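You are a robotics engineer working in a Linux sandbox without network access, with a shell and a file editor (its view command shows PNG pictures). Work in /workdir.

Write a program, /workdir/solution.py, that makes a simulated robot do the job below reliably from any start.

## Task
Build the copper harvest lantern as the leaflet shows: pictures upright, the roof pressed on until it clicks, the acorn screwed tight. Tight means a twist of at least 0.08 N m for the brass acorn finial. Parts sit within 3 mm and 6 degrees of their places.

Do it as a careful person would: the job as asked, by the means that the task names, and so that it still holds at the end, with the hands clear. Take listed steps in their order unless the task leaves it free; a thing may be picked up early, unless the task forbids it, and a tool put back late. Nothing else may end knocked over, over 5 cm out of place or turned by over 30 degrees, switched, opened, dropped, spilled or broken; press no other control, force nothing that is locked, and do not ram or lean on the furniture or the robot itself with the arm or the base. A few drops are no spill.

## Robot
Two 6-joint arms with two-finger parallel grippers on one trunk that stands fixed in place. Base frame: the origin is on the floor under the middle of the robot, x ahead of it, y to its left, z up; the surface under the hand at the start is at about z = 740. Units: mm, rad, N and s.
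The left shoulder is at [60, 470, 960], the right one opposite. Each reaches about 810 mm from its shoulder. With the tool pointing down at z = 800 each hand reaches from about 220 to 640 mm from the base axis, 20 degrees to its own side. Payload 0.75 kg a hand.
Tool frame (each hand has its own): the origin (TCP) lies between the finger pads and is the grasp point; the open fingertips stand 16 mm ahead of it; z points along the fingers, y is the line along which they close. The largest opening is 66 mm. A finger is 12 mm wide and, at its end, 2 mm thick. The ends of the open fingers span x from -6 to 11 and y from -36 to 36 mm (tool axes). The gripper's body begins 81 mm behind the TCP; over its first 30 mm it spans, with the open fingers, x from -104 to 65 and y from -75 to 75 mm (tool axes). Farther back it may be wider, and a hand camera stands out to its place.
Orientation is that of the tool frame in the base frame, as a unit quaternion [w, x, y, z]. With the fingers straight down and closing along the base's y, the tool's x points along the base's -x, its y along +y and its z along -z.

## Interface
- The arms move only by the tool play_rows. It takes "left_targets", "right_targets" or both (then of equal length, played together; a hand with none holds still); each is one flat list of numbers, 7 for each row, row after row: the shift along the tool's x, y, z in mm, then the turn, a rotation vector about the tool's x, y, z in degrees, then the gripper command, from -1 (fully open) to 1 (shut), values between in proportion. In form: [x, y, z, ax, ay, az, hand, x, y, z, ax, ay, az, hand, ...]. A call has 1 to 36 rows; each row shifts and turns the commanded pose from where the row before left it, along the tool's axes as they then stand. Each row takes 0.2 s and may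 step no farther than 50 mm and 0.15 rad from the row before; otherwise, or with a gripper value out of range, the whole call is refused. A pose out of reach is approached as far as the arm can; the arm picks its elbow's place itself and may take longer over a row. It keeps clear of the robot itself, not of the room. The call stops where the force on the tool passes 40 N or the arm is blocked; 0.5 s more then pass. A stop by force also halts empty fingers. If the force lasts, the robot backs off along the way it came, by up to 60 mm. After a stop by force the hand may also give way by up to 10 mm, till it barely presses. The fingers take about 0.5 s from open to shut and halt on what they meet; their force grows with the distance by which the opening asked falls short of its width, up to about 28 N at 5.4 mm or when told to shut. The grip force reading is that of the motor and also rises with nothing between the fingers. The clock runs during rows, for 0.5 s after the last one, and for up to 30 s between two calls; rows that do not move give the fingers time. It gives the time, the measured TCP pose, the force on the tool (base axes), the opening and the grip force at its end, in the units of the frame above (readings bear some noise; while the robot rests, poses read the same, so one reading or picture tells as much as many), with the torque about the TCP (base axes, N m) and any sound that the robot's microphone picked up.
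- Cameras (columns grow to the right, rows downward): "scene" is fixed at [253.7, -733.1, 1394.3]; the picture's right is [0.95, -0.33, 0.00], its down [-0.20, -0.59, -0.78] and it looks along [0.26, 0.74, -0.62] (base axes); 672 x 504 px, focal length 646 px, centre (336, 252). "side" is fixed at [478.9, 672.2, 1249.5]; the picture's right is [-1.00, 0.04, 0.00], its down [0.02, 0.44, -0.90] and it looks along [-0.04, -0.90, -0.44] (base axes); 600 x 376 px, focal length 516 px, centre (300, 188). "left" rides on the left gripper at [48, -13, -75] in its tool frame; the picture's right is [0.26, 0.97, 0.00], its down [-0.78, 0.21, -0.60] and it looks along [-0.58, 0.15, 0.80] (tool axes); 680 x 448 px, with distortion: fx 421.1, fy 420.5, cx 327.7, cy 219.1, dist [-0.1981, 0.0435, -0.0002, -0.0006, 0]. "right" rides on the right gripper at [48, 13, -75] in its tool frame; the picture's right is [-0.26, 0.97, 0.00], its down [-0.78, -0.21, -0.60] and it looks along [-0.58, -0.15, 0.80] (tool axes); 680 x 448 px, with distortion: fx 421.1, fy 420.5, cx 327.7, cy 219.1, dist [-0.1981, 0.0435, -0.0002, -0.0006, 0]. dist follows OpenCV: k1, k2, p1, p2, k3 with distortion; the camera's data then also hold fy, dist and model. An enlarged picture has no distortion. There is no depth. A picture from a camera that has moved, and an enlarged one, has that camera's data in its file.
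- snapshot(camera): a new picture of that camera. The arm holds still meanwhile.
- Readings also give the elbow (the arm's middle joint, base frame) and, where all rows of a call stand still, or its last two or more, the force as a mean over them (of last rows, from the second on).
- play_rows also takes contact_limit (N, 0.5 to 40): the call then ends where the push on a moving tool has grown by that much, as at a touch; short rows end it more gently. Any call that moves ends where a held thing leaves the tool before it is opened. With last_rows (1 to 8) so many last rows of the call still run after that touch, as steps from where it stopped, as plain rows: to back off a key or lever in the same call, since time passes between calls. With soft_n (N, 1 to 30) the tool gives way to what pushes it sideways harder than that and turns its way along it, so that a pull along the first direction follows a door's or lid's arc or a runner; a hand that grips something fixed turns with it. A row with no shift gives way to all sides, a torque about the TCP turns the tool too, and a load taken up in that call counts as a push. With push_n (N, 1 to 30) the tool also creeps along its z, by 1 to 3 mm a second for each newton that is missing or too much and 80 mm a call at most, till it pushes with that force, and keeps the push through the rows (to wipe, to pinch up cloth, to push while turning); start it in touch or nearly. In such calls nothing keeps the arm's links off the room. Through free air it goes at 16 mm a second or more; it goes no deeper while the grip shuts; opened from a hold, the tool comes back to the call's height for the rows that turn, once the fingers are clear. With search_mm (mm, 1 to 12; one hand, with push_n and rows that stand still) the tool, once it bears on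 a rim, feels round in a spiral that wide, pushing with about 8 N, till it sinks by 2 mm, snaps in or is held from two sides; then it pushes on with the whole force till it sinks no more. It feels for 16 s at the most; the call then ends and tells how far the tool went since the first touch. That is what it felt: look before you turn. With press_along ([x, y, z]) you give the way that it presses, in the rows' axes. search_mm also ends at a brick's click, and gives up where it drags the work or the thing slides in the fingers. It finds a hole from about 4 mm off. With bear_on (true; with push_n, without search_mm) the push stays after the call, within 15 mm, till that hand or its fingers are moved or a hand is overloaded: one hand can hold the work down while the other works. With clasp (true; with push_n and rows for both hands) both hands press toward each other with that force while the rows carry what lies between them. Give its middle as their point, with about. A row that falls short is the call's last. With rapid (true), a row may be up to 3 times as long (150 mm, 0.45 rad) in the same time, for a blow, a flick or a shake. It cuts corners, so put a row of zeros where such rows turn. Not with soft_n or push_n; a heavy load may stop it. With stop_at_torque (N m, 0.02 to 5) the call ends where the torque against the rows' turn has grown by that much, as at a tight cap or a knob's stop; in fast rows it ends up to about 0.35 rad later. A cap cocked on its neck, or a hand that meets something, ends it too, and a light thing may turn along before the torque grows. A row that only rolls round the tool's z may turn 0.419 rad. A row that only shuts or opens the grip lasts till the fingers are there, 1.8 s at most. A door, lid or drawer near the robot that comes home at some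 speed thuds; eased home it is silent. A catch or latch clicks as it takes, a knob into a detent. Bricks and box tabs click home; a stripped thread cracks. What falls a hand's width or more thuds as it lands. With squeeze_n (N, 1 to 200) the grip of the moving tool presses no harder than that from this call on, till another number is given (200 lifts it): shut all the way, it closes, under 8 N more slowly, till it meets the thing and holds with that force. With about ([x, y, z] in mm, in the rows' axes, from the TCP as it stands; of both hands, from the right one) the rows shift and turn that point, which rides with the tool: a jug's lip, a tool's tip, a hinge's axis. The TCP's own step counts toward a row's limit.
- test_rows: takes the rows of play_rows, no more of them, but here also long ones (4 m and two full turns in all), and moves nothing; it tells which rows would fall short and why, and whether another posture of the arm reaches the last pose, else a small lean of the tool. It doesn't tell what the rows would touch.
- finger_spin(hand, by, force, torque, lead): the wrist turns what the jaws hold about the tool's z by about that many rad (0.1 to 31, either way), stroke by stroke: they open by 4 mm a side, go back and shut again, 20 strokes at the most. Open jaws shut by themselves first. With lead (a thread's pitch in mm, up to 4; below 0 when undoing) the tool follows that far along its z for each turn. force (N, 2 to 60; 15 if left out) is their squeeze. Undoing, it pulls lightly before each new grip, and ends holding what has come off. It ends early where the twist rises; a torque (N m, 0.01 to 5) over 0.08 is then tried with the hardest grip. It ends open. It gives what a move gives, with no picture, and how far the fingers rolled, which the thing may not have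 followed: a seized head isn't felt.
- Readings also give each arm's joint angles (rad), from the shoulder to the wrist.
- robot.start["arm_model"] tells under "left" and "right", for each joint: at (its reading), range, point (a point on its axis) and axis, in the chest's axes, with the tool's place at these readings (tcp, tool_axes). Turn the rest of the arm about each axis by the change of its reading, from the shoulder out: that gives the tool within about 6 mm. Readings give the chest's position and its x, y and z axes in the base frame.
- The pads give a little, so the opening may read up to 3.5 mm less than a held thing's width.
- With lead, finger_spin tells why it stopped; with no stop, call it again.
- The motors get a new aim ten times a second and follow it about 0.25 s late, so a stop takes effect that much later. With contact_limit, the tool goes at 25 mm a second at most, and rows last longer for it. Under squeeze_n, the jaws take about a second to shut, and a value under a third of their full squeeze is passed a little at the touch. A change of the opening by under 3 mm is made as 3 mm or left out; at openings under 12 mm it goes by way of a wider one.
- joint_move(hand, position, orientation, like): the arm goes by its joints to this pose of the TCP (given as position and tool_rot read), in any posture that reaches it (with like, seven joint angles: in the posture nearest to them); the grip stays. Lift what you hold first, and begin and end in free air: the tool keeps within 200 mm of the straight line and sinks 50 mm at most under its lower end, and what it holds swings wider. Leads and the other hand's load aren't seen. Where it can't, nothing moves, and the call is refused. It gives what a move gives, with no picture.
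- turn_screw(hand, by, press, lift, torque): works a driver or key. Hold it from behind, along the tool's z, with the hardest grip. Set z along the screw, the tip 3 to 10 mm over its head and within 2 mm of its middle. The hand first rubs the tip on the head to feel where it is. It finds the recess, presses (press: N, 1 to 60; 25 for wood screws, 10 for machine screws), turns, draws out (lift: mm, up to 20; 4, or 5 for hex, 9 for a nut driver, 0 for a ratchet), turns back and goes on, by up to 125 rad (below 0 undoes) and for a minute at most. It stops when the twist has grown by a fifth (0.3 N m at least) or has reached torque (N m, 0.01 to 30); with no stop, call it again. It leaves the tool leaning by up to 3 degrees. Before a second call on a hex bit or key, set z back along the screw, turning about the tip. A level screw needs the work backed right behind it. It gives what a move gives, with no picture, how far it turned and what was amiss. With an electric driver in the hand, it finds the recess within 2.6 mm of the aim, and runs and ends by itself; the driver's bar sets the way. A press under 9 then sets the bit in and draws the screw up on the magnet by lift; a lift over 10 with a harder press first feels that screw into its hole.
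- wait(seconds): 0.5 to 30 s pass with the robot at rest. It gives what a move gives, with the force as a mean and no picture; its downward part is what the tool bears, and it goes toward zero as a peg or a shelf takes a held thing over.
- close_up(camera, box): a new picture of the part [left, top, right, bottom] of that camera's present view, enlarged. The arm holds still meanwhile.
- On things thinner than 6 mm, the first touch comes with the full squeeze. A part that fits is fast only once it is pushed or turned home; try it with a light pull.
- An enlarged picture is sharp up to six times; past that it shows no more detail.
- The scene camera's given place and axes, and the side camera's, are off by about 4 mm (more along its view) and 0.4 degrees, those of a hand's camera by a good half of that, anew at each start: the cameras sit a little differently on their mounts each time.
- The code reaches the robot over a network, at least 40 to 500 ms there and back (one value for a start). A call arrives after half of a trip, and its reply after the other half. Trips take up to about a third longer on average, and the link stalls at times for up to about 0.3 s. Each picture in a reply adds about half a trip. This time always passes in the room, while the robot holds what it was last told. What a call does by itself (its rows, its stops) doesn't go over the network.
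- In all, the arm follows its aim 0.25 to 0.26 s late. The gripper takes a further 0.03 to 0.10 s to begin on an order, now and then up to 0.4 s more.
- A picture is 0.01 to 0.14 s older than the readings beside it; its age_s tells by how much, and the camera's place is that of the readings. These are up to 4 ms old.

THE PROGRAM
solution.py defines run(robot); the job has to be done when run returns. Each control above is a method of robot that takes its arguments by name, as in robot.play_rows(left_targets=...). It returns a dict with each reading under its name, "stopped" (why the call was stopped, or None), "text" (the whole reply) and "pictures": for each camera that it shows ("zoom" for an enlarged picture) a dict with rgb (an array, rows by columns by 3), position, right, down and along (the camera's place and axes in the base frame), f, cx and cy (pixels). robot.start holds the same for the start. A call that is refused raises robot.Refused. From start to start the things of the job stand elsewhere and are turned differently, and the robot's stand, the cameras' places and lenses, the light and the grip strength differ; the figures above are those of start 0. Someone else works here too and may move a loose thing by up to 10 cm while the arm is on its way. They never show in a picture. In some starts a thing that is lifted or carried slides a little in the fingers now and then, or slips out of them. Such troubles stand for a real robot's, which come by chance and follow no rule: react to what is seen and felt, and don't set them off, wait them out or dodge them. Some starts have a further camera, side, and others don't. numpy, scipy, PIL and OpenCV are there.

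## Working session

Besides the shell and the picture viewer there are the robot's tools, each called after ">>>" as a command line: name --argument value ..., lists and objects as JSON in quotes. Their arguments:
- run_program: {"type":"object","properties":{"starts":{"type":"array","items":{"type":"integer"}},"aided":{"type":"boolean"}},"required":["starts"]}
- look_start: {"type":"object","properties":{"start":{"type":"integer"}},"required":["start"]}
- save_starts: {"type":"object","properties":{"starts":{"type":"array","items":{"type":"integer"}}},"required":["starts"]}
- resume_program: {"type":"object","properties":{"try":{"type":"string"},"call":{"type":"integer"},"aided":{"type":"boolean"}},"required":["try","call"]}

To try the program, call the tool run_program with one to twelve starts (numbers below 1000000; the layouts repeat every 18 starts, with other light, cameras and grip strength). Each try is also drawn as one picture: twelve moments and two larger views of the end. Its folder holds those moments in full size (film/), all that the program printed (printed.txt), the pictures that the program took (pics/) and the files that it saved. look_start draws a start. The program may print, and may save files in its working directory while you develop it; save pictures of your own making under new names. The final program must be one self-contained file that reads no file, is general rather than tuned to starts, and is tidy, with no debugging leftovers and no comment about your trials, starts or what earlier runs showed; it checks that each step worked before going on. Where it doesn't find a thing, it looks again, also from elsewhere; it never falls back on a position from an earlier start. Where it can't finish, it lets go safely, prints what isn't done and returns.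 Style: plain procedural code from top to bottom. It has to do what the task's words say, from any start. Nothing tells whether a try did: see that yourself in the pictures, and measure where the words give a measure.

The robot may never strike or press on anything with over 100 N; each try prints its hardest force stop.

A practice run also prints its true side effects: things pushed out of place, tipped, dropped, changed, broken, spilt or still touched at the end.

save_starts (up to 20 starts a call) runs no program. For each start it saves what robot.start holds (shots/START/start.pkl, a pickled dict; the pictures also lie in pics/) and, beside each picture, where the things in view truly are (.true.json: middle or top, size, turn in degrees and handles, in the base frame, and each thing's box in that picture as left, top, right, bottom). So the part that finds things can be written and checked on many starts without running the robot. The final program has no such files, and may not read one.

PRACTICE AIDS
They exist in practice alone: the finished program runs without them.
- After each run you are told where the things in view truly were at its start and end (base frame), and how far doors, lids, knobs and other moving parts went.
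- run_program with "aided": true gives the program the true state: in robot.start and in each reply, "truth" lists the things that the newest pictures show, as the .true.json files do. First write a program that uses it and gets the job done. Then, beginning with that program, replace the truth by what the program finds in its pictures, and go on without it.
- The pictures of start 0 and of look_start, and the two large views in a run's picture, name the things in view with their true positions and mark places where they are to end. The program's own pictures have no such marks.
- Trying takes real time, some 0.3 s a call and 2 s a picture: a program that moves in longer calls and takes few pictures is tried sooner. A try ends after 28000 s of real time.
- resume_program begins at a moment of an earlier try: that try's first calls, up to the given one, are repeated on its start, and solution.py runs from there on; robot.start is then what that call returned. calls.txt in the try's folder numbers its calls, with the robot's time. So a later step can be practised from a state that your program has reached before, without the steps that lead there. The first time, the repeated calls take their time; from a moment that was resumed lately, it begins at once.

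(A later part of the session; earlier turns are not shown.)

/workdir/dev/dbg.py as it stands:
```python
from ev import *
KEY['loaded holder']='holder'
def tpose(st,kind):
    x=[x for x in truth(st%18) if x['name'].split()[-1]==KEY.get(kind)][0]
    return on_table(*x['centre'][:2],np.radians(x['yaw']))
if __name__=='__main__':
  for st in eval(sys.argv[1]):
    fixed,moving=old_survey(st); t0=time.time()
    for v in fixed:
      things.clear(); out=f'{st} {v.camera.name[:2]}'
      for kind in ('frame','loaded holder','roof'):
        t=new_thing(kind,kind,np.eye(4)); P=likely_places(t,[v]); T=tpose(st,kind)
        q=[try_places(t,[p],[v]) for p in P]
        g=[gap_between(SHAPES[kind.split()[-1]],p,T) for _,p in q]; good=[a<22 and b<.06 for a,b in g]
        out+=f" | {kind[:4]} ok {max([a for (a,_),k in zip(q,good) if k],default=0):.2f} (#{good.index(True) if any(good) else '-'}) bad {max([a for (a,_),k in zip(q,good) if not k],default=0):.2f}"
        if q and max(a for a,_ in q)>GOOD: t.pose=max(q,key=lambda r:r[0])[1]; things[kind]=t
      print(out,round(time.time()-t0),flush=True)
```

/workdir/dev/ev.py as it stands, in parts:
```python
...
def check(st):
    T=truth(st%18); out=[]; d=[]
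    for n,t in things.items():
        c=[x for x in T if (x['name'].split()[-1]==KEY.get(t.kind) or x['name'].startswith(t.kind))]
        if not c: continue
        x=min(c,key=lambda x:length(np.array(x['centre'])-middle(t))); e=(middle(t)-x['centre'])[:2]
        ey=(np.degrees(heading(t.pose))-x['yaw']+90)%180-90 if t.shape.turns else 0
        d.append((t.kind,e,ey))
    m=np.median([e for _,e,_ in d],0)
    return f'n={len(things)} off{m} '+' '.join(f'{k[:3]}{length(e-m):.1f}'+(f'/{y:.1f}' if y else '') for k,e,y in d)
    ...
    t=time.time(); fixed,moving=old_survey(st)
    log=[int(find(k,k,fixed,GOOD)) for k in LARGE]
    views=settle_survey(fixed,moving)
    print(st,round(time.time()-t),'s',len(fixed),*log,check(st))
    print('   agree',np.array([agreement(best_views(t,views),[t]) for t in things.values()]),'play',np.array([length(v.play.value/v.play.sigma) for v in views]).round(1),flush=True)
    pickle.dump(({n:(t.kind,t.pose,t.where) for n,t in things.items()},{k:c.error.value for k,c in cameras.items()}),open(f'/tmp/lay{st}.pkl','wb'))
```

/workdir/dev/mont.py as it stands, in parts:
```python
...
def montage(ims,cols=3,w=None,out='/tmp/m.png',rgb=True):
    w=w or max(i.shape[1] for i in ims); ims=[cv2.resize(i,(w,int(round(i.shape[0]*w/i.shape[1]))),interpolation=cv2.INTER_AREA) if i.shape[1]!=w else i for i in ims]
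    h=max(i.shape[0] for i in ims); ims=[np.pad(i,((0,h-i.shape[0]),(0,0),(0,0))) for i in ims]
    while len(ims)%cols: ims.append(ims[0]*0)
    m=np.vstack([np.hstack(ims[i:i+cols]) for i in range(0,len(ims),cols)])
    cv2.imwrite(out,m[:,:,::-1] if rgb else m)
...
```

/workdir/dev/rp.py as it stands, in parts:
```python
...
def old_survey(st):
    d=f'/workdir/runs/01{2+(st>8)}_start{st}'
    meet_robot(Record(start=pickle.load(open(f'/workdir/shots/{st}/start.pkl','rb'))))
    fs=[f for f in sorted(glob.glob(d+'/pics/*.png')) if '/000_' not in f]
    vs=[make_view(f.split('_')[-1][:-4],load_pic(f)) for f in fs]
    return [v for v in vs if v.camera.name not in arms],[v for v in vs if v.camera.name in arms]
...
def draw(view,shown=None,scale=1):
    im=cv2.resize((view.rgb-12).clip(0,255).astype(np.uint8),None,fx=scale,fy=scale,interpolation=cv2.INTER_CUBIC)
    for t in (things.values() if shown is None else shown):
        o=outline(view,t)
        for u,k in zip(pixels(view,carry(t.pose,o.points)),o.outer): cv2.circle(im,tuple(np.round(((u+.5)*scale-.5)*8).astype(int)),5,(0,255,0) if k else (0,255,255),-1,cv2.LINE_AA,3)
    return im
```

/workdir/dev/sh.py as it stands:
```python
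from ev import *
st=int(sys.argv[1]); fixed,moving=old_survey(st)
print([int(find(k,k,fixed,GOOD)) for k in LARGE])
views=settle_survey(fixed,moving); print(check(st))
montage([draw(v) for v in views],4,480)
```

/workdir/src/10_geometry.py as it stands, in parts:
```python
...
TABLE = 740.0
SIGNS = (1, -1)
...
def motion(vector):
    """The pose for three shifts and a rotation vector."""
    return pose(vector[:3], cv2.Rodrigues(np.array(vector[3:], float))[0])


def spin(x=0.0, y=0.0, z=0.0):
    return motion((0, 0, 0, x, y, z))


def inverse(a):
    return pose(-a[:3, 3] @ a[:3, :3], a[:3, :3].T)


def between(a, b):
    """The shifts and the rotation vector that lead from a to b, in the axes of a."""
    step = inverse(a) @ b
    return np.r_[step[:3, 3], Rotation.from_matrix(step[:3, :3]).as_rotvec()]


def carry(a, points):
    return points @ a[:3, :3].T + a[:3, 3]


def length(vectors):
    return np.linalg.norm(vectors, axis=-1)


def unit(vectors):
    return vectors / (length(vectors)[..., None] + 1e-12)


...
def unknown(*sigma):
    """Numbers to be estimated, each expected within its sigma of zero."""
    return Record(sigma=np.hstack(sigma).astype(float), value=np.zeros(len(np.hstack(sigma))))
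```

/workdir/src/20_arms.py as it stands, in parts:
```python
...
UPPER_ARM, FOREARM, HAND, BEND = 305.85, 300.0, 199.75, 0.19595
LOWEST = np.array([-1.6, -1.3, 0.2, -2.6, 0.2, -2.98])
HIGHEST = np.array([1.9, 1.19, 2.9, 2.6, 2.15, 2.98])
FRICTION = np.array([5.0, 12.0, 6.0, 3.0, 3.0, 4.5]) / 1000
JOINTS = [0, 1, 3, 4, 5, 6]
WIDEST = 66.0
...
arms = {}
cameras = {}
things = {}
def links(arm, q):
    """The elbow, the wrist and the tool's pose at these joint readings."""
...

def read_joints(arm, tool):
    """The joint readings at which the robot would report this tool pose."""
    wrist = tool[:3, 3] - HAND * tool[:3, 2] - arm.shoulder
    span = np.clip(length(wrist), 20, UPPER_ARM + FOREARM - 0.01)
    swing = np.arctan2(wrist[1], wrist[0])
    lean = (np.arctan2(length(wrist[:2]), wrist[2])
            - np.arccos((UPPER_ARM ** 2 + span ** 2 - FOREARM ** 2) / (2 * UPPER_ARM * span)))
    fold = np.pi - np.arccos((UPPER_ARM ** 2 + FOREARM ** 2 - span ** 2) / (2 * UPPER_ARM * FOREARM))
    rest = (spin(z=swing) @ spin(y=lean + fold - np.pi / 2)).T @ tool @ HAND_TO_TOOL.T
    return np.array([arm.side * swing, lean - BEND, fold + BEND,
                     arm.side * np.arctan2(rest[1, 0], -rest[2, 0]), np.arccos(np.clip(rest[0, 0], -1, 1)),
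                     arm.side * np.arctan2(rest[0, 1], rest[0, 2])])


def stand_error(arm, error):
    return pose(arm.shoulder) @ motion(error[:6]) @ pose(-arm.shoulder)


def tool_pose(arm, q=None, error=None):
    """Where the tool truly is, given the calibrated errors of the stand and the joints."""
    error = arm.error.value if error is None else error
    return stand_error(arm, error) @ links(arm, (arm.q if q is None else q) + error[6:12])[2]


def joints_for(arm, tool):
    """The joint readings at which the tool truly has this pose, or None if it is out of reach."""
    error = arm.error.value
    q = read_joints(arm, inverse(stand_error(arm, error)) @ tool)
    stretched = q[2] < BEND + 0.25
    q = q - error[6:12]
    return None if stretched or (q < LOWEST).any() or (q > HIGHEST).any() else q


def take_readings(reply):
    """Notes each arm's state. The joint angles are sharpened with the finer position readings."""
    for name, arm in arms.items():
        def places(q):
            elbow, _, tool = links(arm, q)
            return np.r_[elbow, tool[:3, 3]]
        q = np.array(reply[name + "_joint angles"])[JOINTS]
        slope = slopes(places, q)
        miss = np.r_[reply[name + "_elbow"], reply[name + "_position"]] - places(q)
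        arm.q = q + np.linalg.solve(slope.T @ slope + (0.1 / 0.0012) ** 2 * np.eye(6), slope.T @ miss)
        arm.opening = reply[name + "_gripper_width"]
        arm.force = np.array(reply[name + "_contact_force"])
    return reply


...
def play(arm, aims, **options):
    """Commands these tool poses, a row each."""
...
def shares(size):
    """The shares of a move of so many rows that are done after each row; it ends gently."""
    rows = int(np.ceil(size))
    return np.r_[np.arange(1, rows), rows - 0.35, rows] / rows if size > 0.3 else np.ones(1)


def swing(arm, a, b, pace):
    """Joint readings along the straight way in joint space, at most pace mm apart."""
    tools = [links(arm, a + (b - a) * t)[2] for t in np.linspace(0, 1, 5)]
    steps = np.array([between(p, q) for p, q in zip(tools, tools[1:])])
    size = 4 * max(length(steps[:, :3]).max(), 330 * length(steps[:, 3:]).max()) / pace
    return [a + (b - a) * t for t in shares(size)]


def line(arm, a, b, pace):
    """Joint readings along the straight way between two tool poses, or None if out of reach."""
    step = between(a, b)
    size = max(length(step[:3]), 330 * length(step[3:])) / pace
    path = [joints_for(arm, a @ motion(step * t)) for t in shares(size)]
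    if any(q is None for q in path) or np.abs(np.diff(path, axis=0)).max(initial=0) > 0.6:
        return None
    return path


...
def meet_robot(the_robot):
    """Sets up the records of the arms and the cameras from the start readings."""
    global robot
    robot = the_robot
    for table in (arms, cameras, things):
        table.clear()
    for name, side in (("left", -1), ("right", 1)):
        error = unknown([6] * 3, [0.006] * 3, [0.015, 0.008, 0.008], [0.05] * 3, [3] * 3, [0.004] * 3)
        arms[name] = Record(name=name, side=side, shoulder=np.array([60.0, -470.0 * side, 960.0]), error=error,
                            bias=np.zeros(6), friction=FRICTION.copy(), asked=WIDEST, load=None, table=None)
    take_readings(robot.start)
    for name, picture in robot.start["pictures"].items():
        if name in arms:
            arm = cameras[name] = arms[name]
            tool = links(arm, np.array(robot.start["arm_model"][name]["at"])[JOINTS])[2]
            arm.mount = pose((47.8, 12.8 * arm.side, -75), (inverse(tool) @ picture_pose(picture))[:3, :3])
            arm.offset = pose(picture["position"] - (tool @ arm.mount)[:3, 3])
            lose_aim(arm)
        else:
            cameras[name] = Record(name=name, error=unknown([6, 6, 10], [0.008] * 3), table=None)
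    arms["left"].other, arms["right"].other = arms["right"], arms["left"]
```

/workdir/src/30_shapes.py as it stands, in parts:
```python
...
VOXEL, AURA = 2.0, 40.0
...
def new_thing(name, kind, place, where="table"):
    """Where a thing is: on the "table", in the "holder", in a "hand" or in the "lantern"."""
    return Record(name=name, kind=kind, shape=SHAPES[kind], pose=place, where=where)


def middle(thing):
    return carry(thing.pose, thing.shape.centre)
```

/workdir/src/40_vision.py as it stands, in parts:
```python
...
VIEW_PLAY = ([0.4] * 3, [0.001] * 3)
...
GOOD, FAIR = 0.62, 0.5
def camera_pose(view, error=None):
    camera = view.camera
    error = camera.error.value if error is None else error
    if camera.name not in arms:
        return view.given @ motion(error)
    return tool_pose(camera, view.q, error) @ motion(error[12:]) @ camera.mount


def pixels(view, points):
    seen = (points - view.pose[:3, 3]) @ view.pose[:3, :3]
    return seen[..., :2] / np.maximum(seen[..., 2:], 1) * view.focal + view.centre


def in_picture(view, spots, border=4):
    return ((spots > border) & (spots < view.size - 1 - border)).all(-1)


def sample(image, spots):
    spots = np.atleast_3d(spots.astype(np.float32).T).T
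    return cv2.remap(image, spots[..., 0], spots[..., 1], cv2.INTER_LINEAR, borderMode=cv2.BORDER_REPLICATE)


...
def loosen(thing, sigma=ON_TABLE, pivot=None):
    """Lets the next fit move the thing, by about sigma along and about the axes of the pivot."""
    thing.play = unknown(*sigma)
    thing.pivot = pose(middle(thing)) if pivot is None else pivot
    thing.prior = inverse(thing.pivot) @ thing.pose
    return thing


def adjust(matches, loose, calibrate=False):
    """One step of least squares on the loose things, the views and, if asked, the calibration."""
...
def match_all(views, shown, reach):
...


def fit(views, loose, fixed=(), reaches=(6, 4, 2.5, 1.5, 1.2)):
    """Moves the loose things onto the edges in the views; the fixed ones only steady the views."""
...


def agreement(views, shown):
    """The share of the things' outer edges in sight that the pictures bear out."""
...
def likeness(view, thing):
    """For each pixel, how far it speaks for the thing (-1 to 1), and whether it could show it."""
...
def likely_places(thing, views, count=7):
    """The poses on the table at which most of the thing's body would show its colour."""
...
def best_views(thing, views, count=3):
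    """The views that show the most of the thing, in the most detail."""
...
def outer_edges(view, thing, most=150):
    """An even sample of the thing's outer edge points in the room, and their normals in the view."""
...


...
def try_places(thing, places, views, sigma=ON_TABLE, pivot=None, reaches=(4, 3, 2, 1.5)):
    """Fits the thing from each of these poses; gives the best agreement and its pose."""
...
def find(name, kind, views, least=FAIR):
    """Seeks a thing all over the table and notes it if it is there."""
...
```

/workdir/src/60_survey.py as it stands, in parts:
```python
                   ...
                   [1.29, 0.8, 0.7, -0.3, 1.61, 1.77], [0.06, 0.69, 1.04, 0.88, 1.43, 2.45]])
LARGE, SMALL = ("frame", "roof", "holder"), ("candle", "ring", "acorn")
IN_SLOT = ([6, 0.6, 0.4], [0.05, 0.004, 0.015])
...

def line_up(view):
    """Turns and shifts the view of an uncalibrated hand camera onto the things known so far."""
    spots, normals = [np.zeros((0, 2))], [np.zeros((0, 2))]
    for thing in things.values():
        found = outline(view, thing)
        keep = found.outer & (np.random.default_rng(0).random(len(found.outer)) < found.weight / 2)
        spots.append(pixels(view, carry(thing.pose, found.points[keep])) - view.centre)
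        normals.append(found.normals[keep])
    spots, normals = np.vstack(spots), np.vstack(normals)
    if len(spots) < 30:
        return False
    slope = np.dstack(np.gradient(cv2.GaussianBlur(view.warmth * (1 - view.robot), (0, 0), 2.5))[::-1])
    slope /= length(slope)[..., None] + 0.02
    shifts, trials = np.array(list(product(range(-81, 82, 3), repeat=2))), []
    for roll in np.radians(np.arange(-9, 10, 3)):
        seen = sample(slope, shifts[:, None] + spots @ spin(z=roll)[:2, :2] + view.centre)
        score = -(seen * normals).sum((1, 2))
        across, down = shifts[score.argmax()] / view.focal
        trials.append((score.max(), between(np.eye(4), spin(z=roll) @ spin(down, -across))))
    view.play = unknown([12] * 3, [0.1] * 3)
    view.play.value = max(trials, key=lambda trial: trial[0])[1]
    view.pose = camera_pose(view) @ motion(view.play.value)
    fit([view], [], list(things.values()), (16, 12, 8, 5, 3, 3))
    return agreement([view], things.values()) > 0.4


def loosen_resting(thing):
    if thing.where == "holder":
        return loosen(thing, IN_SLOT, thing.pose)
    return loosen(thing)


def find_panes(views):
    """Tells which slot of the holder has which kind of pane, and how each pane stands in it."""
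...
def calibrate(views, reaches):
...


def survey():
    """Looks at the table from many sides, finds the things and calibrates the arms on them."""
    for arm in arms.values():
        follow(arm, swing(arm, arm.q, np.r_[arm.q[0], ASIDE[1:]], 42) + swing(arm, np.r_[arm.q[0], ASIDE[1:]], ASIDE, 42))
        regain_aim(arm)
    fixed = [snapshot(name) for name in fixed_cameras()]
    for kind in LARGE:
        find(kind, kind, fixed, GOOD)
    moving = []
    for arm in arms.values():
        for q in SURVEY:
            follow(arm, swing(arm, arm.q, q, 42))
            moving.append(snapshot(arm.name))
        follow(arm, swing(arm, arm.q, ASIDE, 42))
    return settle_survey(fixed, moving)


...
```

```bash
cd /workdir; python3 - <<'E'
s=open('src/20_arms.py').read()
a=s.index('def read_joints'); b=s.index('def stand_error')
s=s[:a]+'''def read_joints(arm, tools):
    """The joint readings at which the robot would report a tool pose, or each of a stack of them."""
    x_axis, y_axis, z_axis, position = (tools[..., :3, k] for k in range(4))
    wrist = position - HAND * z_axis - arm.shoulder
    span = np.clip(length(wrist), 20, UPPER_ARM + FOREARM - 0.01)
    turn = np.arctan2(wrist[..., 1], wrist[..., 0])
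    lean = (np.arctan2(length(wrist[..., :2]), wrist[..., 2])
            - np.arccos((UPPER_ARM ** 2 + span ** 2 - FOREARM ** 2) / (2 * UPPER_ARM * span)))
    fold = np.pi - np.arccos((UPPER_ARM ** 2 + FOREARM ** 2 - span ** 2) / (2 * UPPER_ARM * FOREARM))
    ahead = np.stack([np.cos(turn) * np.sin(lean + fold), np.sin(turn) * np.sin(lean + fold), np.cos(lean + fold)], -1)
    aside = np.stack([-np.sin(turn), np.cos(turn), 0 * turn], -1)
    return np.stack([arm.side * turn, lean - BEND, fold + BEND,
                     arm.side * np.arctan2(dot(aside, z_axis), dot(np.cross(aside, ahead), z_axis)),
                     np.arccos(np.clip(dot(ahead, z_axis), -1, 1)),
                     arm.side * np.arctan2(dot(ahead, y_axis), -dot(ahead, x_axis))], -1)


'''+s[b:]
a=s.index('def joints_for'); b=s.index('def take_readings')
s=s[:a]+'''def joints_for(arm, tools):
    """The joint readings at which the tool truly has each of these poses."""
    error = arm.error.value
    return read_joints(arm, inverse(stand_error(arm, error)) @ tools) - error[6:12]


def strain(q):
    """How awkward each posture is: 0 at ease, a few near a limit, infinite out of reach."""
    room = np.minimum(q - LOWEST, HIGHEST - q)
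    return np.where(room.min(-1) < 0, np.inf, (np.maximum(0, 1 - room / EASE) ** 2).sum(-1) * 3)


'''+s[b:]
s=s.replace("LOWEST = np.array([-1.6, -1.3, 0.2, -2.6, 0.2, -2.98])","LOWEST = np.array([-1.6, -1.3, 0.46, -2.6, 0.2, -2.98])")
s=s.replace("FRICTION = ","EASE = np.array([0.2, 0.25, 0.55, 0.8, 0.3, 0.6])\nFRICTION = ")
s=s.replace('''    path = [joints_for(arm, a @ motion(step * t)) for t in shares(size)]
    if any(q is None for q in path) or np.abs(np.diff(path, axis=0)).max(initial=0) > 0.6:
        return None
    return path
''','''    path = joints_for(arm, np.array([a @ motion(step * t) for t in shares(size)]))
    if np.isinf(strain(path)).any() or np.abs(np.diff(path, axis=0)).max(initial=0) > 0.6:
        return None
    return list(path)
''')
open('src/20_arms.py','w').write(s)
s=open('src/10_geometry.py').read()
s=s.replace('''def unit(''','''def dot(a, b):
    return (a * b).sum(-1)


def unit(''')
open('src/10_geometry.py','w').write(s)
E
cat > src/50_clearance.py <<'E'
# ---------------------------------------------------------------- keeping clear

PLATFORM_FRONT, PLATFORM_TOP, LEAFLET_FOOT = 187.0, 838.0, 685.0
RAISED = np.array([0, -0.3, 1.75, 0, 1.7, 0])
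PACE, CLEAR = 42, 22.0


def hull_points(sections, spacing):
    """Points on the skin of a body, given its cross-sections as z, x from, x to, y from, y to."""
    points = []
    for a, b in zip(np.array(sections, float), np.array(sections[1:], float)):
        for t in np.linspace(0, 1, int(abs(b[0] - a[0]) / spacing) + 2):
            z, *box = a + (b - a) * t
            xs, ys = (np.linspace(low, high, int((high - low) / spacing) + 2) for low, high in (box[:2], box[2:]))
            points += [(x, y, z) for x in xs for y in ys if t in (0, 1) or x in xs[[0, -1]] or y in ys[[0, -1]]]
    return np.array(points)


FINGER = hull_points([(16, -3, 9, 0, 3), (0, -7, 14, 0, 8), (-24, -14, 20, 1, 15),
                      (-48, -28, 28, 4, 26), (-75, -30, 30, 4, 29)], 7)
HAND_BODY = np.vstack([hull_points([(-75, -30, 30, -78, 78), (-105, -30, 30, -78, 78)], 11),
                       hull_points([(-70, 40, 64, -25, 25), (-100, 30, 64, -25, 25)], 11),
                       hull_points([(-90, -104, -45, -28, 28), (-140, -104, -30, -28, 28)], 14),
                       hull_points([(-105, -35, 45, -45, 45), (-240, -40, 40, -45, 45)], 22)])
HAND_BALLS = np.array([(0, 0, -160, 50), (0, 45, -90, 42), (0, -45, -90, 42), (-75, 0, -112, 45), (50, 0, -84, 28)])


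def hand_points(opening):
    finger = FINGER + (0, opening / 2, 0)
    return np.vstack([finger, finger * (1, -1, 1), HAND_BODY])


def arm_balls(arm, q, opening=WIDEST):
    """Balls that cover the arm: their centres and radii."""
    elbow, wrist, _ = links(arm, q)
    chain = [arm.shoulder - (0, 0, 120), arm.shoulder, elbow, wrist]
    hand = np.vstack([HAND_BALLS] + [(2, side * (opening / 2 + out), z, radius) for side in SIGNS
                                     for out, z, radius in ((3, 5, 12), (8, -20, 19), (15, -50, 28))])
    centres = [np.linspace(a, b, 7) for a, b in zip(chain, chain[1:])] + [carry(tool_pose(arm, q), hand[:, :3])]
    return np.vstack(centres), np.r_[[42] * 21, hand[:, 3]]


def blocked(balls, eye, points):
    """Which lines of sight from the eye to the points pass through one of the balls."""
    centres, radii = balls[0] - eye, balls[1]
    along = np.clip(unit(points - eye) @ centres.T, 0, length(points - eye)[:, None])
    return (length(unit(points - eye)[:, None] * along[..., None] - centres) < radii).any(1)


def distance_to(others, points):
    """The least distance of the points from these things, up to AURA."""
    least = AURA
    for other in others:
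        shape = other.shape
        near = points[length(points - middle(other)) < shape.radius + least]
        cells = np.rint((carry(inverse(other.pose), near) - shape.corner) / VOXEL).astype(int)
        cells = cells[((cells >= 0) & (cells < shape.field.shape)).all(1)]
        least = shape.field[tuple(cells.T)].min(initial=least)
    return least


def distance_to_furniture(points):
    """The least distance of the points from the robot's platform and from the leaning leaflet."""
    x, _, z = points.T
    return min(np.maximum(x - PLATFORM_FRONT, z - PLATFORM_TOP).min(), (LEAFLET_FOOT + 0.45 * (z - TABLE) - x).min())


def standing():
    return [thing for thing in things.values() if thing.where != "hand"]


def hand_clearance(tool, opening, others):
    points = carry(tool, hand_points(opening))
    return min(distance_to(others, points), distance_to_furniture(points), points[:, 2].min() - TABLE + 4)


def arm_gap(arm, q, other_q):
    (ours, our_radii), (theirs, their_radii) = arm_balls(arm, q, arm.asked), arm_balls(arm.other, other_q, arm.other.asked)
    return (length(ours[:, None] - theirs) - our_radii[:, None] - their_radii).min()


def clearance(arm, q):
    """How far the arm, with what it holds, keeps from everything in this posture."""
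    tool = tool_pose(arm, q)
    others = [thing for thing in things.values() if thing is not arm.load]
    least = min(hand_clearance(tool, max(arm.asked, arm.opening), others), arm_gap(arm, q, arm.other.q))
    if arm.load is not None:
        points = carry(tool @ arm.load.held, arm.load.shape.skin)
        least = min(least, distance_to(others, points), distance_to_furniture(points), points[:, 2].min() - TABLE)
    return least


def raised(q, share):
    """The posture with the arm drawn up by a share of the way, and the wrist following."""
    step = share * (RAISED - q) * (0, 1, 1, 0, 0, 0)
    step[4] = -step.sum()
    return np.clip(q + step, LOWEST, HIGHEST)


def route(arm, goal):
    """Joint readings along a clear way to the goal, or None."""
    start, chance = arm.q, np.random.default_rng(0)
    ends = [(tool_pose(arm, q)[:3, 3], min(CLEAR, clearance(arm, q) - 1.5)) for q in (start, goal)]

    def clear(a, b):
        for q in swing(arm, a, b, 22):
            place = tool_pose(arm, q)[:3, 3]
            if clearance(arm, q) < min([CLEAR] + [room + 0.12 * length(place - end) for end, room in ends]):
                return False
        return True

    halfway = (start + goal) / 2
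    ways = [[]] + [[raised(halfway, share)] for share in (0.25, 0.5)]
    ways += [[raised(start, a), raised(goal, b)] for a, b in ((0.15, 0.15), (0.4, 0.15), (0.15, 0.4), (0.5, 0.5), (1, 1))]
    ways += [[np.clip(raised(q, chance.random()) + chance.normal(0, 0.2, 6), LOWEST, HIGHEST) for q in (start, goal)]
             for _ in range(40)]
    for way in ways:
        legs = list(zip([start] + way, way + [goal]))
        if all(clear(a, b) for a, b in legs):
            return [q for a, b in legs for q in swing(arm, a, b, PACE)]
    return None


def choose_rest(arm):
    """The posture, out of the way, in which the arm hides the least from the fixed cameras."""
    area = np.array(list(product(range(230, 660, 60), range(-350, 480, 60), (TABLE, TABLE + 130))))
    choices = [np.r_[turn, lean, fold, 0, 1.7, 0] for turn in (-1.0, -1.5, -0.5) for lean, fold in ((-0.3, 1.75), (-0.9, 1.9))]
    return min(choices, key=lambda q: sum((3 if name == "scene" else 1) * blocked(arm_balls(arm, q), camera.eye, area).sum()
                                          for name, camera in cameras.items() if name not in arms))


E
python3 - <<'E'
s=open('/workdir/src/20_arms.py').read()
s=s.replace("cameras[name] = Record(name=name, error=unknown([6, 6, 10], [0.008] * 3), table=None)","cameras[name] = Record(name=name, error=unknown([6, 6, 10], [0.008] * 3), table=None,\n                                   eye=np.array(picture[\"position\"]))")
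open('/workdir/src/20_arms.py','w').write(s)
s=open('/workdir/src/60_survey.py').read()
a=s.index('def line_up'); b=s.index('def loosen_resting')
s=s[:a]+'''def line_up(view):
    """Turns and shifts the view of an uncalibrated camera onto the things known so far."""
    points, normals = (np.vstack(parts) for parts in zip(*[outer_edges(view, thing) for thing in things.values()]))
    if len(points) < 40:
        return False
    spots, trials = pixels(view, points) - view.centre, []
    span, roll_span = (27, 3) if view.camera.name in arms else (8, 0)
    shifts = 3 * np.array(list(product(range(-span, span + 1), repeat=2)))
    for roll in np.radians(3 * np.arange(-roll_span, roll_span + 1)):
        seen = sample(view.cooling, shifts[:, None] + spots @ spin(z=roll)[:2, :2] + view.centre)
        score = (seen * normals).sum((1, 2))
        across, down = shifts[score.argmax()] / view.focal
        trials.append((score.max(), between(np.eye(4), spin(z=roll) @ spin(down, -across))))
    view.play = unknown([12] * 3, [0.1] * 3)
    view.play.value = max(trials, key=lambda trial: trial[0])[1]
    view.pose = camera_pose(view) @ motion(view.play.value)
    fit([view], [], list(things.values()), (12, 8, 5, 3, 3))
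    return agreement([view], things.values()) > 0.45


'''+s[b:]
a=s.index('def survey')
s=s[:a]+'''def find_holder(views):
    """Finds the holder together with its panes."""
    if find("holder", "loaded holder", views, 0.45):
        things["holder"] = new_thing("holder", "holder", things["holder"].pose)
        find_panes(views)


def first_calibration(views):
    """Lines each view up with the large things, which show best, and calibrates roughly on them."""
    lined_up = []
    for view in views:
        if things and not line_up(view):
            continue
        if view.camera.name not in arms and len(things) < 2:
            for name, kind, least in (("frame", "frame", 0.7), ("holder", "loaded holder", 0.52), ("roof", "roof", 0.8)):
                if name not in things:
                    find(name, kind, [view], least)
        if things:
            lined_up.append(view)
    loose = [loosen(thing) for thing in things.values()]
    for slack in (20, 10, 4, 2, 1) if things else ():
        matches = match_all(lined_up, loose, 3)
        for view in lined_up:
            view.play.sigma = slack * np.hstack(VIEW_PLAY)
        for _ in range(2):
            adjust(matches, loose, calibrate=True)


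def settle_survey(views):
    first_calibration(views)
    for view in views:
        view.play, view.pose = unknown(*VIEW_PLAY), camera_pose(view)
    calibrate(views, (8, 5, 3))
    things.pop("holder", None)
    find_holder(views)
    for kind in PARTS:
        if kind not in things or agreement(best_views(things[kind], views), [things[kind]]) < GOOD:
            things.pop(kind, None)
            find(kind, kind, views)
    calibrate(views, (2.5, 1.5, 1.2))
    return views
'''
s=s.replace('LARGE, SMALL = ("frame", "roof", "holder"), ("candle", "ring", "acorn")','PARTS = ("frame", "roof", "candle", "ring", "acorn")')
open('/workdir/src/60_survey.py','w').write(s)
s=open('/workdir/dev/ev.py').read()
s=s.replace("    log=[int(find(k,k,fixed,GOOD)) for k in LARGE]\n    views=settle_survey(fixed,moving)","    log=[]; views=settle_survey(fixed+moving)")
s=s.replace("t.shape.turns else 0","t.shape.turns else 0").replace("'play',np.array([length(v.play.value/v.play.sigma) for v in views]).round(1)","'play',np.sort([length(v.play.value/v.play.sigma) for v in views])[-3:].round(1)")
open('/workdir/dev/ev.py','w').write(s)
E
cd dev; sed -i 's/^print(\[int.*//; s/settle_survey(fixed,moving)/settle_survey(fixed+moving)/' sh.py; (python3 ev.py "range(0,9)" > /tmp/a.txt 2>&1 &  python3 ev.py "range(9,18)" > /tmp/b.txt; wait); cat /tmp/a.txt /tmp/b.txt
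```

```text
0 16 s 2 n=9 off[-5.33  2.21] fra0.7/0.6 roo1.1/-0.3 hol0.4/-0.3 wid0.3/-0.3 wid0.4/-0.2 nar0.2/-0.1 nar0.6/-0.2 rin1.0 aco0.7
   agree [0.91 0.98 0.9  0.82 0.83 0.85 0.82 0.93 0.85] play [1.3 1.6 1.9]
1 15 s 2 n=10 off[-2.26  0.18] fra0.8/0.2 roo1.0/-0.3 hol1.8/-0.2 wid0.2/-0.3 wid0.8/-0.1 nar0.9/-0.3 nar0.4/-0.0 can1.7 rin1.6 aco1.2
   agree [0.85 0.95 0.91 0.93 0.81 0.82 0.71 0.88 0.92 0.84] play [0.8 0.8 0.9]
2 19 s 2 n=10 off[ 2.73 -1.78] fra0.1/-0.4 roo0.9/-0.1 hol0.6/0.2 wid0.4/0.3 wid0.8/0.2 nar0.6/0.4 nar0.2/0.3 can1.0 rin0.1 aco0.9
   agree [0.88 0.97 0.89 0.75 0.84 0.84 0.85 0.82 0.91 0.95] play [1.6 1.7 2.4]
3 18 s 2 n=9 off[3.16 0.72] fra2.0/-0.0 roo1.5/-0.2 hol1.6/0.3 wid0.5/0.4 wid0.4/0.5 nar0.1/0.4 nar0.7/0.1 rin1.0 aco0.7
   agree [0.92 0.98 0.82 0.82 0.94 0.79 0.9  0.94 0.95] play [1.1 1.3 1.4]
4 13 s 2 n=10 off[ 0.36 -2.57] fra0.2/0.4 roo0.5/-0.1 hol0.3/-0.5 wid0.6/-0.4 wid1.0/-0.4 nar0.8/-0.3 nar0.2/-0.1 can0.4 rin0.6 aco0.6
   agree [0.88 0.98 0.86 0.92 0.9  0.77 0.91 0.91 0.95 0.89] play [0.7 0.7 1. ]
5 14 s 2 n=10 off[-3.68 -1.71] fra0.2/0.1 roo1.4/-0.1 hol0.7/-0.0 wid0.6/-0.1 wid0.6/0.1 nar0.0/0.0 nar0.2/0.0 can0.5 rin1.3 aco0.9
   agree [0.93 0.96 0.89 0.81 0.81 0.9  0.75 0.84 0.93 0.92] play [0.7 0.7 0.7]
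6 15 s 2 n=10 off[5.08 0.18] fra0.8/0.5 roo0.8/0.4 hol0.5/0.5 wid0.1/0.5 wid0.6/0.5 nar0.2/0.5 nar0.5/0.4 can0.2 rin0.8 aco1.4
   agree [0.89 0.97 0.88 0.81 0.88 0.88 0.87 0.86 0.94 0.94] play [1.2 1.4 1.4]
7 12 s 2 n=10 off[-2.1  2.8] fra0.3/0.0 roo0.7/0.3 hol0.6/-0.3 wid0.1/-0.1 wid0.2/-0.2 nar0.7/-0.2 nar0.8/-0.1 can1.4 rin1.2 aco0.6
   agree [0.9  0.98 0.92 0.83 0.79 0.82 0.87 0.89 0.91 0.91] play [0.8 0.8 0.8]
8 14 s 2 n=10 off[-3.76  0.72] fra0.4/-0.1 roo0.5/0.2 hol2.0/0.4 wid0.2/0.5 wid0.1/0.4 nar0.1/0.6 nar0.2/0.5 can0.7 rin0.1 aco0.2
   agree [0.93 0.94 0.88 0.86 0.87 0.73 0.77 0.8  0.92 0.87] play [1.  1.2 1.4]
9 19 s 2 n=10 off[1.61 1.94] fra0.8/0.1 roo0.4/0.4 hol0.4/-0.4 wid0.5/-0.3 wid0.1/-0.4 nar0.3/-0.3 nar0.3/-0.3 can0.2 rin0.9 aco1.2
   agree [0.97 0.94 0.9  0.87 0.86 0.85 0.92 0.8  0.92 0.92] play [0.7 0.7 0.8]
10 17 s 2 n=10 off[-1.7   0.05] fra0.3/-0.3 roo1.4/-0.0 hol0.9/0.0 wid0.5/0.2 wid0.1/0.0 nar0.6/0.1 nar0.2/0.2 can1.0 rin0.8 aco0.5
   agree [0.93 0.97 0.86 0.85 0.95 0.85 0.89 0.73 0.94 0.9 ] play [1.  1.1 1.1]
11 18 s 2 n=10 off[-2.    1.16] fra0.6/0.5 roo1.1/0.1 hol0.1/-0.5 wid0.4/-0.3 wid0.2/-0.4 nar0.0/-0.4 nar0.5/-0.4 can0.7 rin0.7 aco0.6
   agree [0.92 0.98 0.88 0.89 0.8  0.81 0.76 0.72 0.96 0.88] play [1.4 1.6 1.6]
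12 19 s 2 n=10 off[-1.45 -1.08] fra0.7/0.1 hol0.2/0.2 wid0.1/0.2 wid0.9/0.1 nar0.2/0.2 nar0.2/0.2 roo1.3/-0.6 can1.4 rin294.7 aco0.6
   agree [0.88 0.84 0.8  0.92 0.67 0.9  0.97 0.86 0.5  0.92] play [1.5 1.5 1.9]
13 12 s 2 n=10 off[-0.95  0.7 ] fra0.5/0.2 roo0.7/0.2 hol1.0/0.4 wid0.4/0.4 wid0.1/0.4 nar0.7/0.3 nar0.5/0.4 can0.1 rin1.1 aco0.9
   agree [0.92 0.98 0.83 0.89 0.86 0.84 0.88 0.91 0.96 0.89] play [1.4 1.4 1.8]
14 13 s 2 n=10 off[-5.18  4.42] fra0.3/0.5 roo1.2/-0.0 hol2.5/0.3 wid0.3/0.5 wid0.7/0.4 nar0.5/0.6 nar0.9/0.6 can1.2 rin0.5 aco1.7
   agree [0.9  0.98 0.89 0.92 0.85 0.85 0.88 0.86 0.88 0.95] play [4.9 5.1 8.3]
15 14 s 2 n=10 off[ 1.85 -1.88] fra1.2/-0.5 roo1.3/0.1 hol0.1/-0.1 wid0.8/-0.2 wid0.2/-0.1 nar0.5/-0.0 nar0.4/-0.1 can0.1 rin0.5 aco0.7
   agree [0.94 0.97 0.9  0.89 0.93 0.88 0.89 0.79 0.9  0.9 ] play [0.8 1.  1.1]
16 16 s 2 n=10 off[3.15 0.74] fra0.2/-0.4 roo0.5/0.3 hol0.7/-0.2 wid0.3/-0.1 wid0.3/-0.1 nar0.3/-0.1 nar0.4/-0.1 can0.6 rin0.6 aco0.6
   agree [0.94 0.97 0.88 0.94 0.87 0.81 0.85 0.85 0.92 0.9 ] play [1.5 1.5 1.8]
17 16 s 2 n=10 off[ 2.46 -0.71] fra0.5/-0.3 roo0.6/0.3 hol1.5/-0.6 wid0.6/-0.4 wid0.3/-0.7 nar0.7/-0.5 nar0.9/-0.5 can0.2 rin1.1 aco1.2
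   agree [0.94 0.98 0.86 0.94 0.8  0.82 0.89 0.82 0.94 0.93] play [0.9 1.1 1.1]
```

```bash
cd /workdir/dev; cat > d2.py <<'E'
from dbg import *
for st,kind in ((0,'candle'),(3,'candle'),(12,'ring')):
    fixed,moving=old_survey(st); views=settle_survey(fixed+moving); things.pop(kind,None)
    t=new_thing(kind,kind,np.eye(4)); P=likely_places(t,views); T=tpose(st,kind)
    print(st,kind,T[:2,3],[(p[:3,3].round(),round(try_places(t,[p],views)[0],2)) for p in P],'true',try_places(t,[T],views)[0])
    t.pose=try_places(t,[T],views)[1]
    for v in views:
        sp=pixels(v,carry(t.pose,t.shape.skin)); k=in_picture(v,sp)
        if k.mean()>.5: print('   ',v.camera.name,np.median(sample(v.tint,sp[k])[0],0),likeness(v,t)[tuple(sp[k].round().astype(int).T[::-1])].mean(0))
fixed,moving=old_survey(14); views=settle_survey(fixed+moving)
print(arms['left'].error.value*np.r_[[1]*3,[57]*9,[1]*3,[57]*3])
for v in views: print(v.camera.name,v.play.value*[1,1,1,1e3,1e3,1e3],round(agreement([v],things.values()),2))
montage([draw(v) for v in views[2:8]],3)
E
python3 d2.py
```

```text
0 candle [ 303. -191.] [(array([305., 618., 760.]), np.float64(0.29)), (array([306., 596., 760.]), np.float64(0.29)), (array([399., 614., 760.]), np.float64(0.29)), (array([406., 600., 760.]), np.float64(0.3)), (array([316., 631., 760.]), np.float64(0.29)), (array([374., 620., 760.]), np.float64(0.29)), (array([356., 612., 740.]), np.float64(0.15))] true 0.838533095700508
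    scene [-0.15  0.12  0.21] [0.75 1.  ]
    side [-0.07  0.13  0.21] [0.77 1.  ]
    left [-0.1   0.12  0.2 ] [0.77 1.  ]
    left [-0.06  0.12  0.2 ] [0.76 1.  ]
    left [-0.49  0.28  0.3 ] [0.34 0.42]
    right [-0.15  0.12  0.2 ] [0.68 0.82]
    right [-1.06  0.07  0.06] [0.03 0.12]
    right [-0.26  0.13  0.21] [0.73 1.  ]
    right [-0.05  0.12  0.21] [0.75 1.  ]
    right [-1.42  0.07  0.06] [0.02 0.09]
    right [-0.24  0.13  0.22] [0.6  0.76]
3 candle [ 545. -132.] [(array([302., 616., 760.]), np.float64(0.34)), (array([303., 598., 760.]), np.float64(0.34)), (array([213., 602., 760.]), np.float64(0.33)), (array([230., 592., 760.]), np.float64(0.33)), (array([237., 606., 760.]), np.float64(0.32)), (array([210., 592., 760.]), np.float64(0.33)), (array([228., 631., 760.]), np.float64(0.33))] true 0.8253799912790325
    scene [-0.07  0.12  0.2 ] [0.75 1.  ]
    side [-0.24  0.13  0.21] [0.45 0.6 ]
    left [-0.09  0.14  0.22] [0.83 1.  ]
    left [0.03 0.12 0.21] [0.74 0.94]
    left [-0.25  0.1   0.16] [0.51 0.65]
    left [-0.13  0.12  0.21] [0.52 0.69]
    left [-1.18  0.06  0.05] [0.03 0.1 ]
    right [-0.12  0.12  0.21] [0.77 1.  ]
    right [-0.16  0.12  0.21] [0.75 1.  ]
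    right [-0.19  0.13  0.22] [0.75 1.  ]
    right [-0.35  0.12  0.21] [0.74 0.99]
    right [-0.16  0.13  0.22] [0.76 1.  ]
12 ring [601. 304.] [(array([724.,  64., 740.]), np.float64(0.14)), (array([604., 304., 740.]), np.float64(0.97)), (array([208., 220., 740.]), 0.0), (array([396., 432., 740.]), np.float64(0.72))] true 0.9644215142880254
    scene [-0.86  0.07  0.05] [0. 0.]
    side [-0.63  0.21  0.11] [0.13 0.63]
    left [-0.87  0.31  0.09] [0.25 0.87]
    left [-0.72  0.25  0.06] [0.24 0.9 ]
    left [-1.14  0.09  0.08] [0. 0.]
    right [-0.79  0.22  0.05] [0.23 0.83]
    right [-1.21  0.02  0.03] [0. 0.]
    right [-0.87  0.23  0.06] [0.26 0.81]
[ 5.09 -2.47  0.87  0.97  0.52 -0.25  1.55 -0.55  0.03 -6.75  3.9   5.12  0.66 -1.51 -1.4  -0.02 -0.11 -0.03]
scene [-0.01 -0.01 -0.01 -0.05 -0.01 -0.03] 0.95
side [ 0.02 -0.01 -0.01  0.01 -0.06  0.04] 0.93
left [-1.03 -0.32 -0.22 -0.14 -2.63 -2.78] 0.96
left [-0.07  0.1   0.13 -2.15 -2.08  3.82] 0.88
left [-0.02 -0.25  0.06  1.16 -0.17  0.78] 0.9
left [-0.22  0.93  0.6  -2.56  0.18 -0.69] 0.94
left [ 1.1   0.59 -0.42  0.19  3.91 -0.18] 0.96
left [ 0.6  -1.86 -0.7   5.55  2.07 -2.5 ] 0.93
right [-0.05  0.    0.02 -0.18  0.12  0.  ] 0.83
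right [-0.04  0.12  0.2  -0.24 -0.02  0.04] 0.95
right [-0.11 -0.09 -0.04  0.25 -0.18 -0.33] 0.91
right [ 0.14 -0.03 -0.06  0.2   0.06  0.15] 0.95
right [-0.1   0.06  0.01 -0.22 -0.04  0.24] 0.85
right [ 0.15 -0.03 -0.14  0.23  0.01 -0.14] 0.87
```

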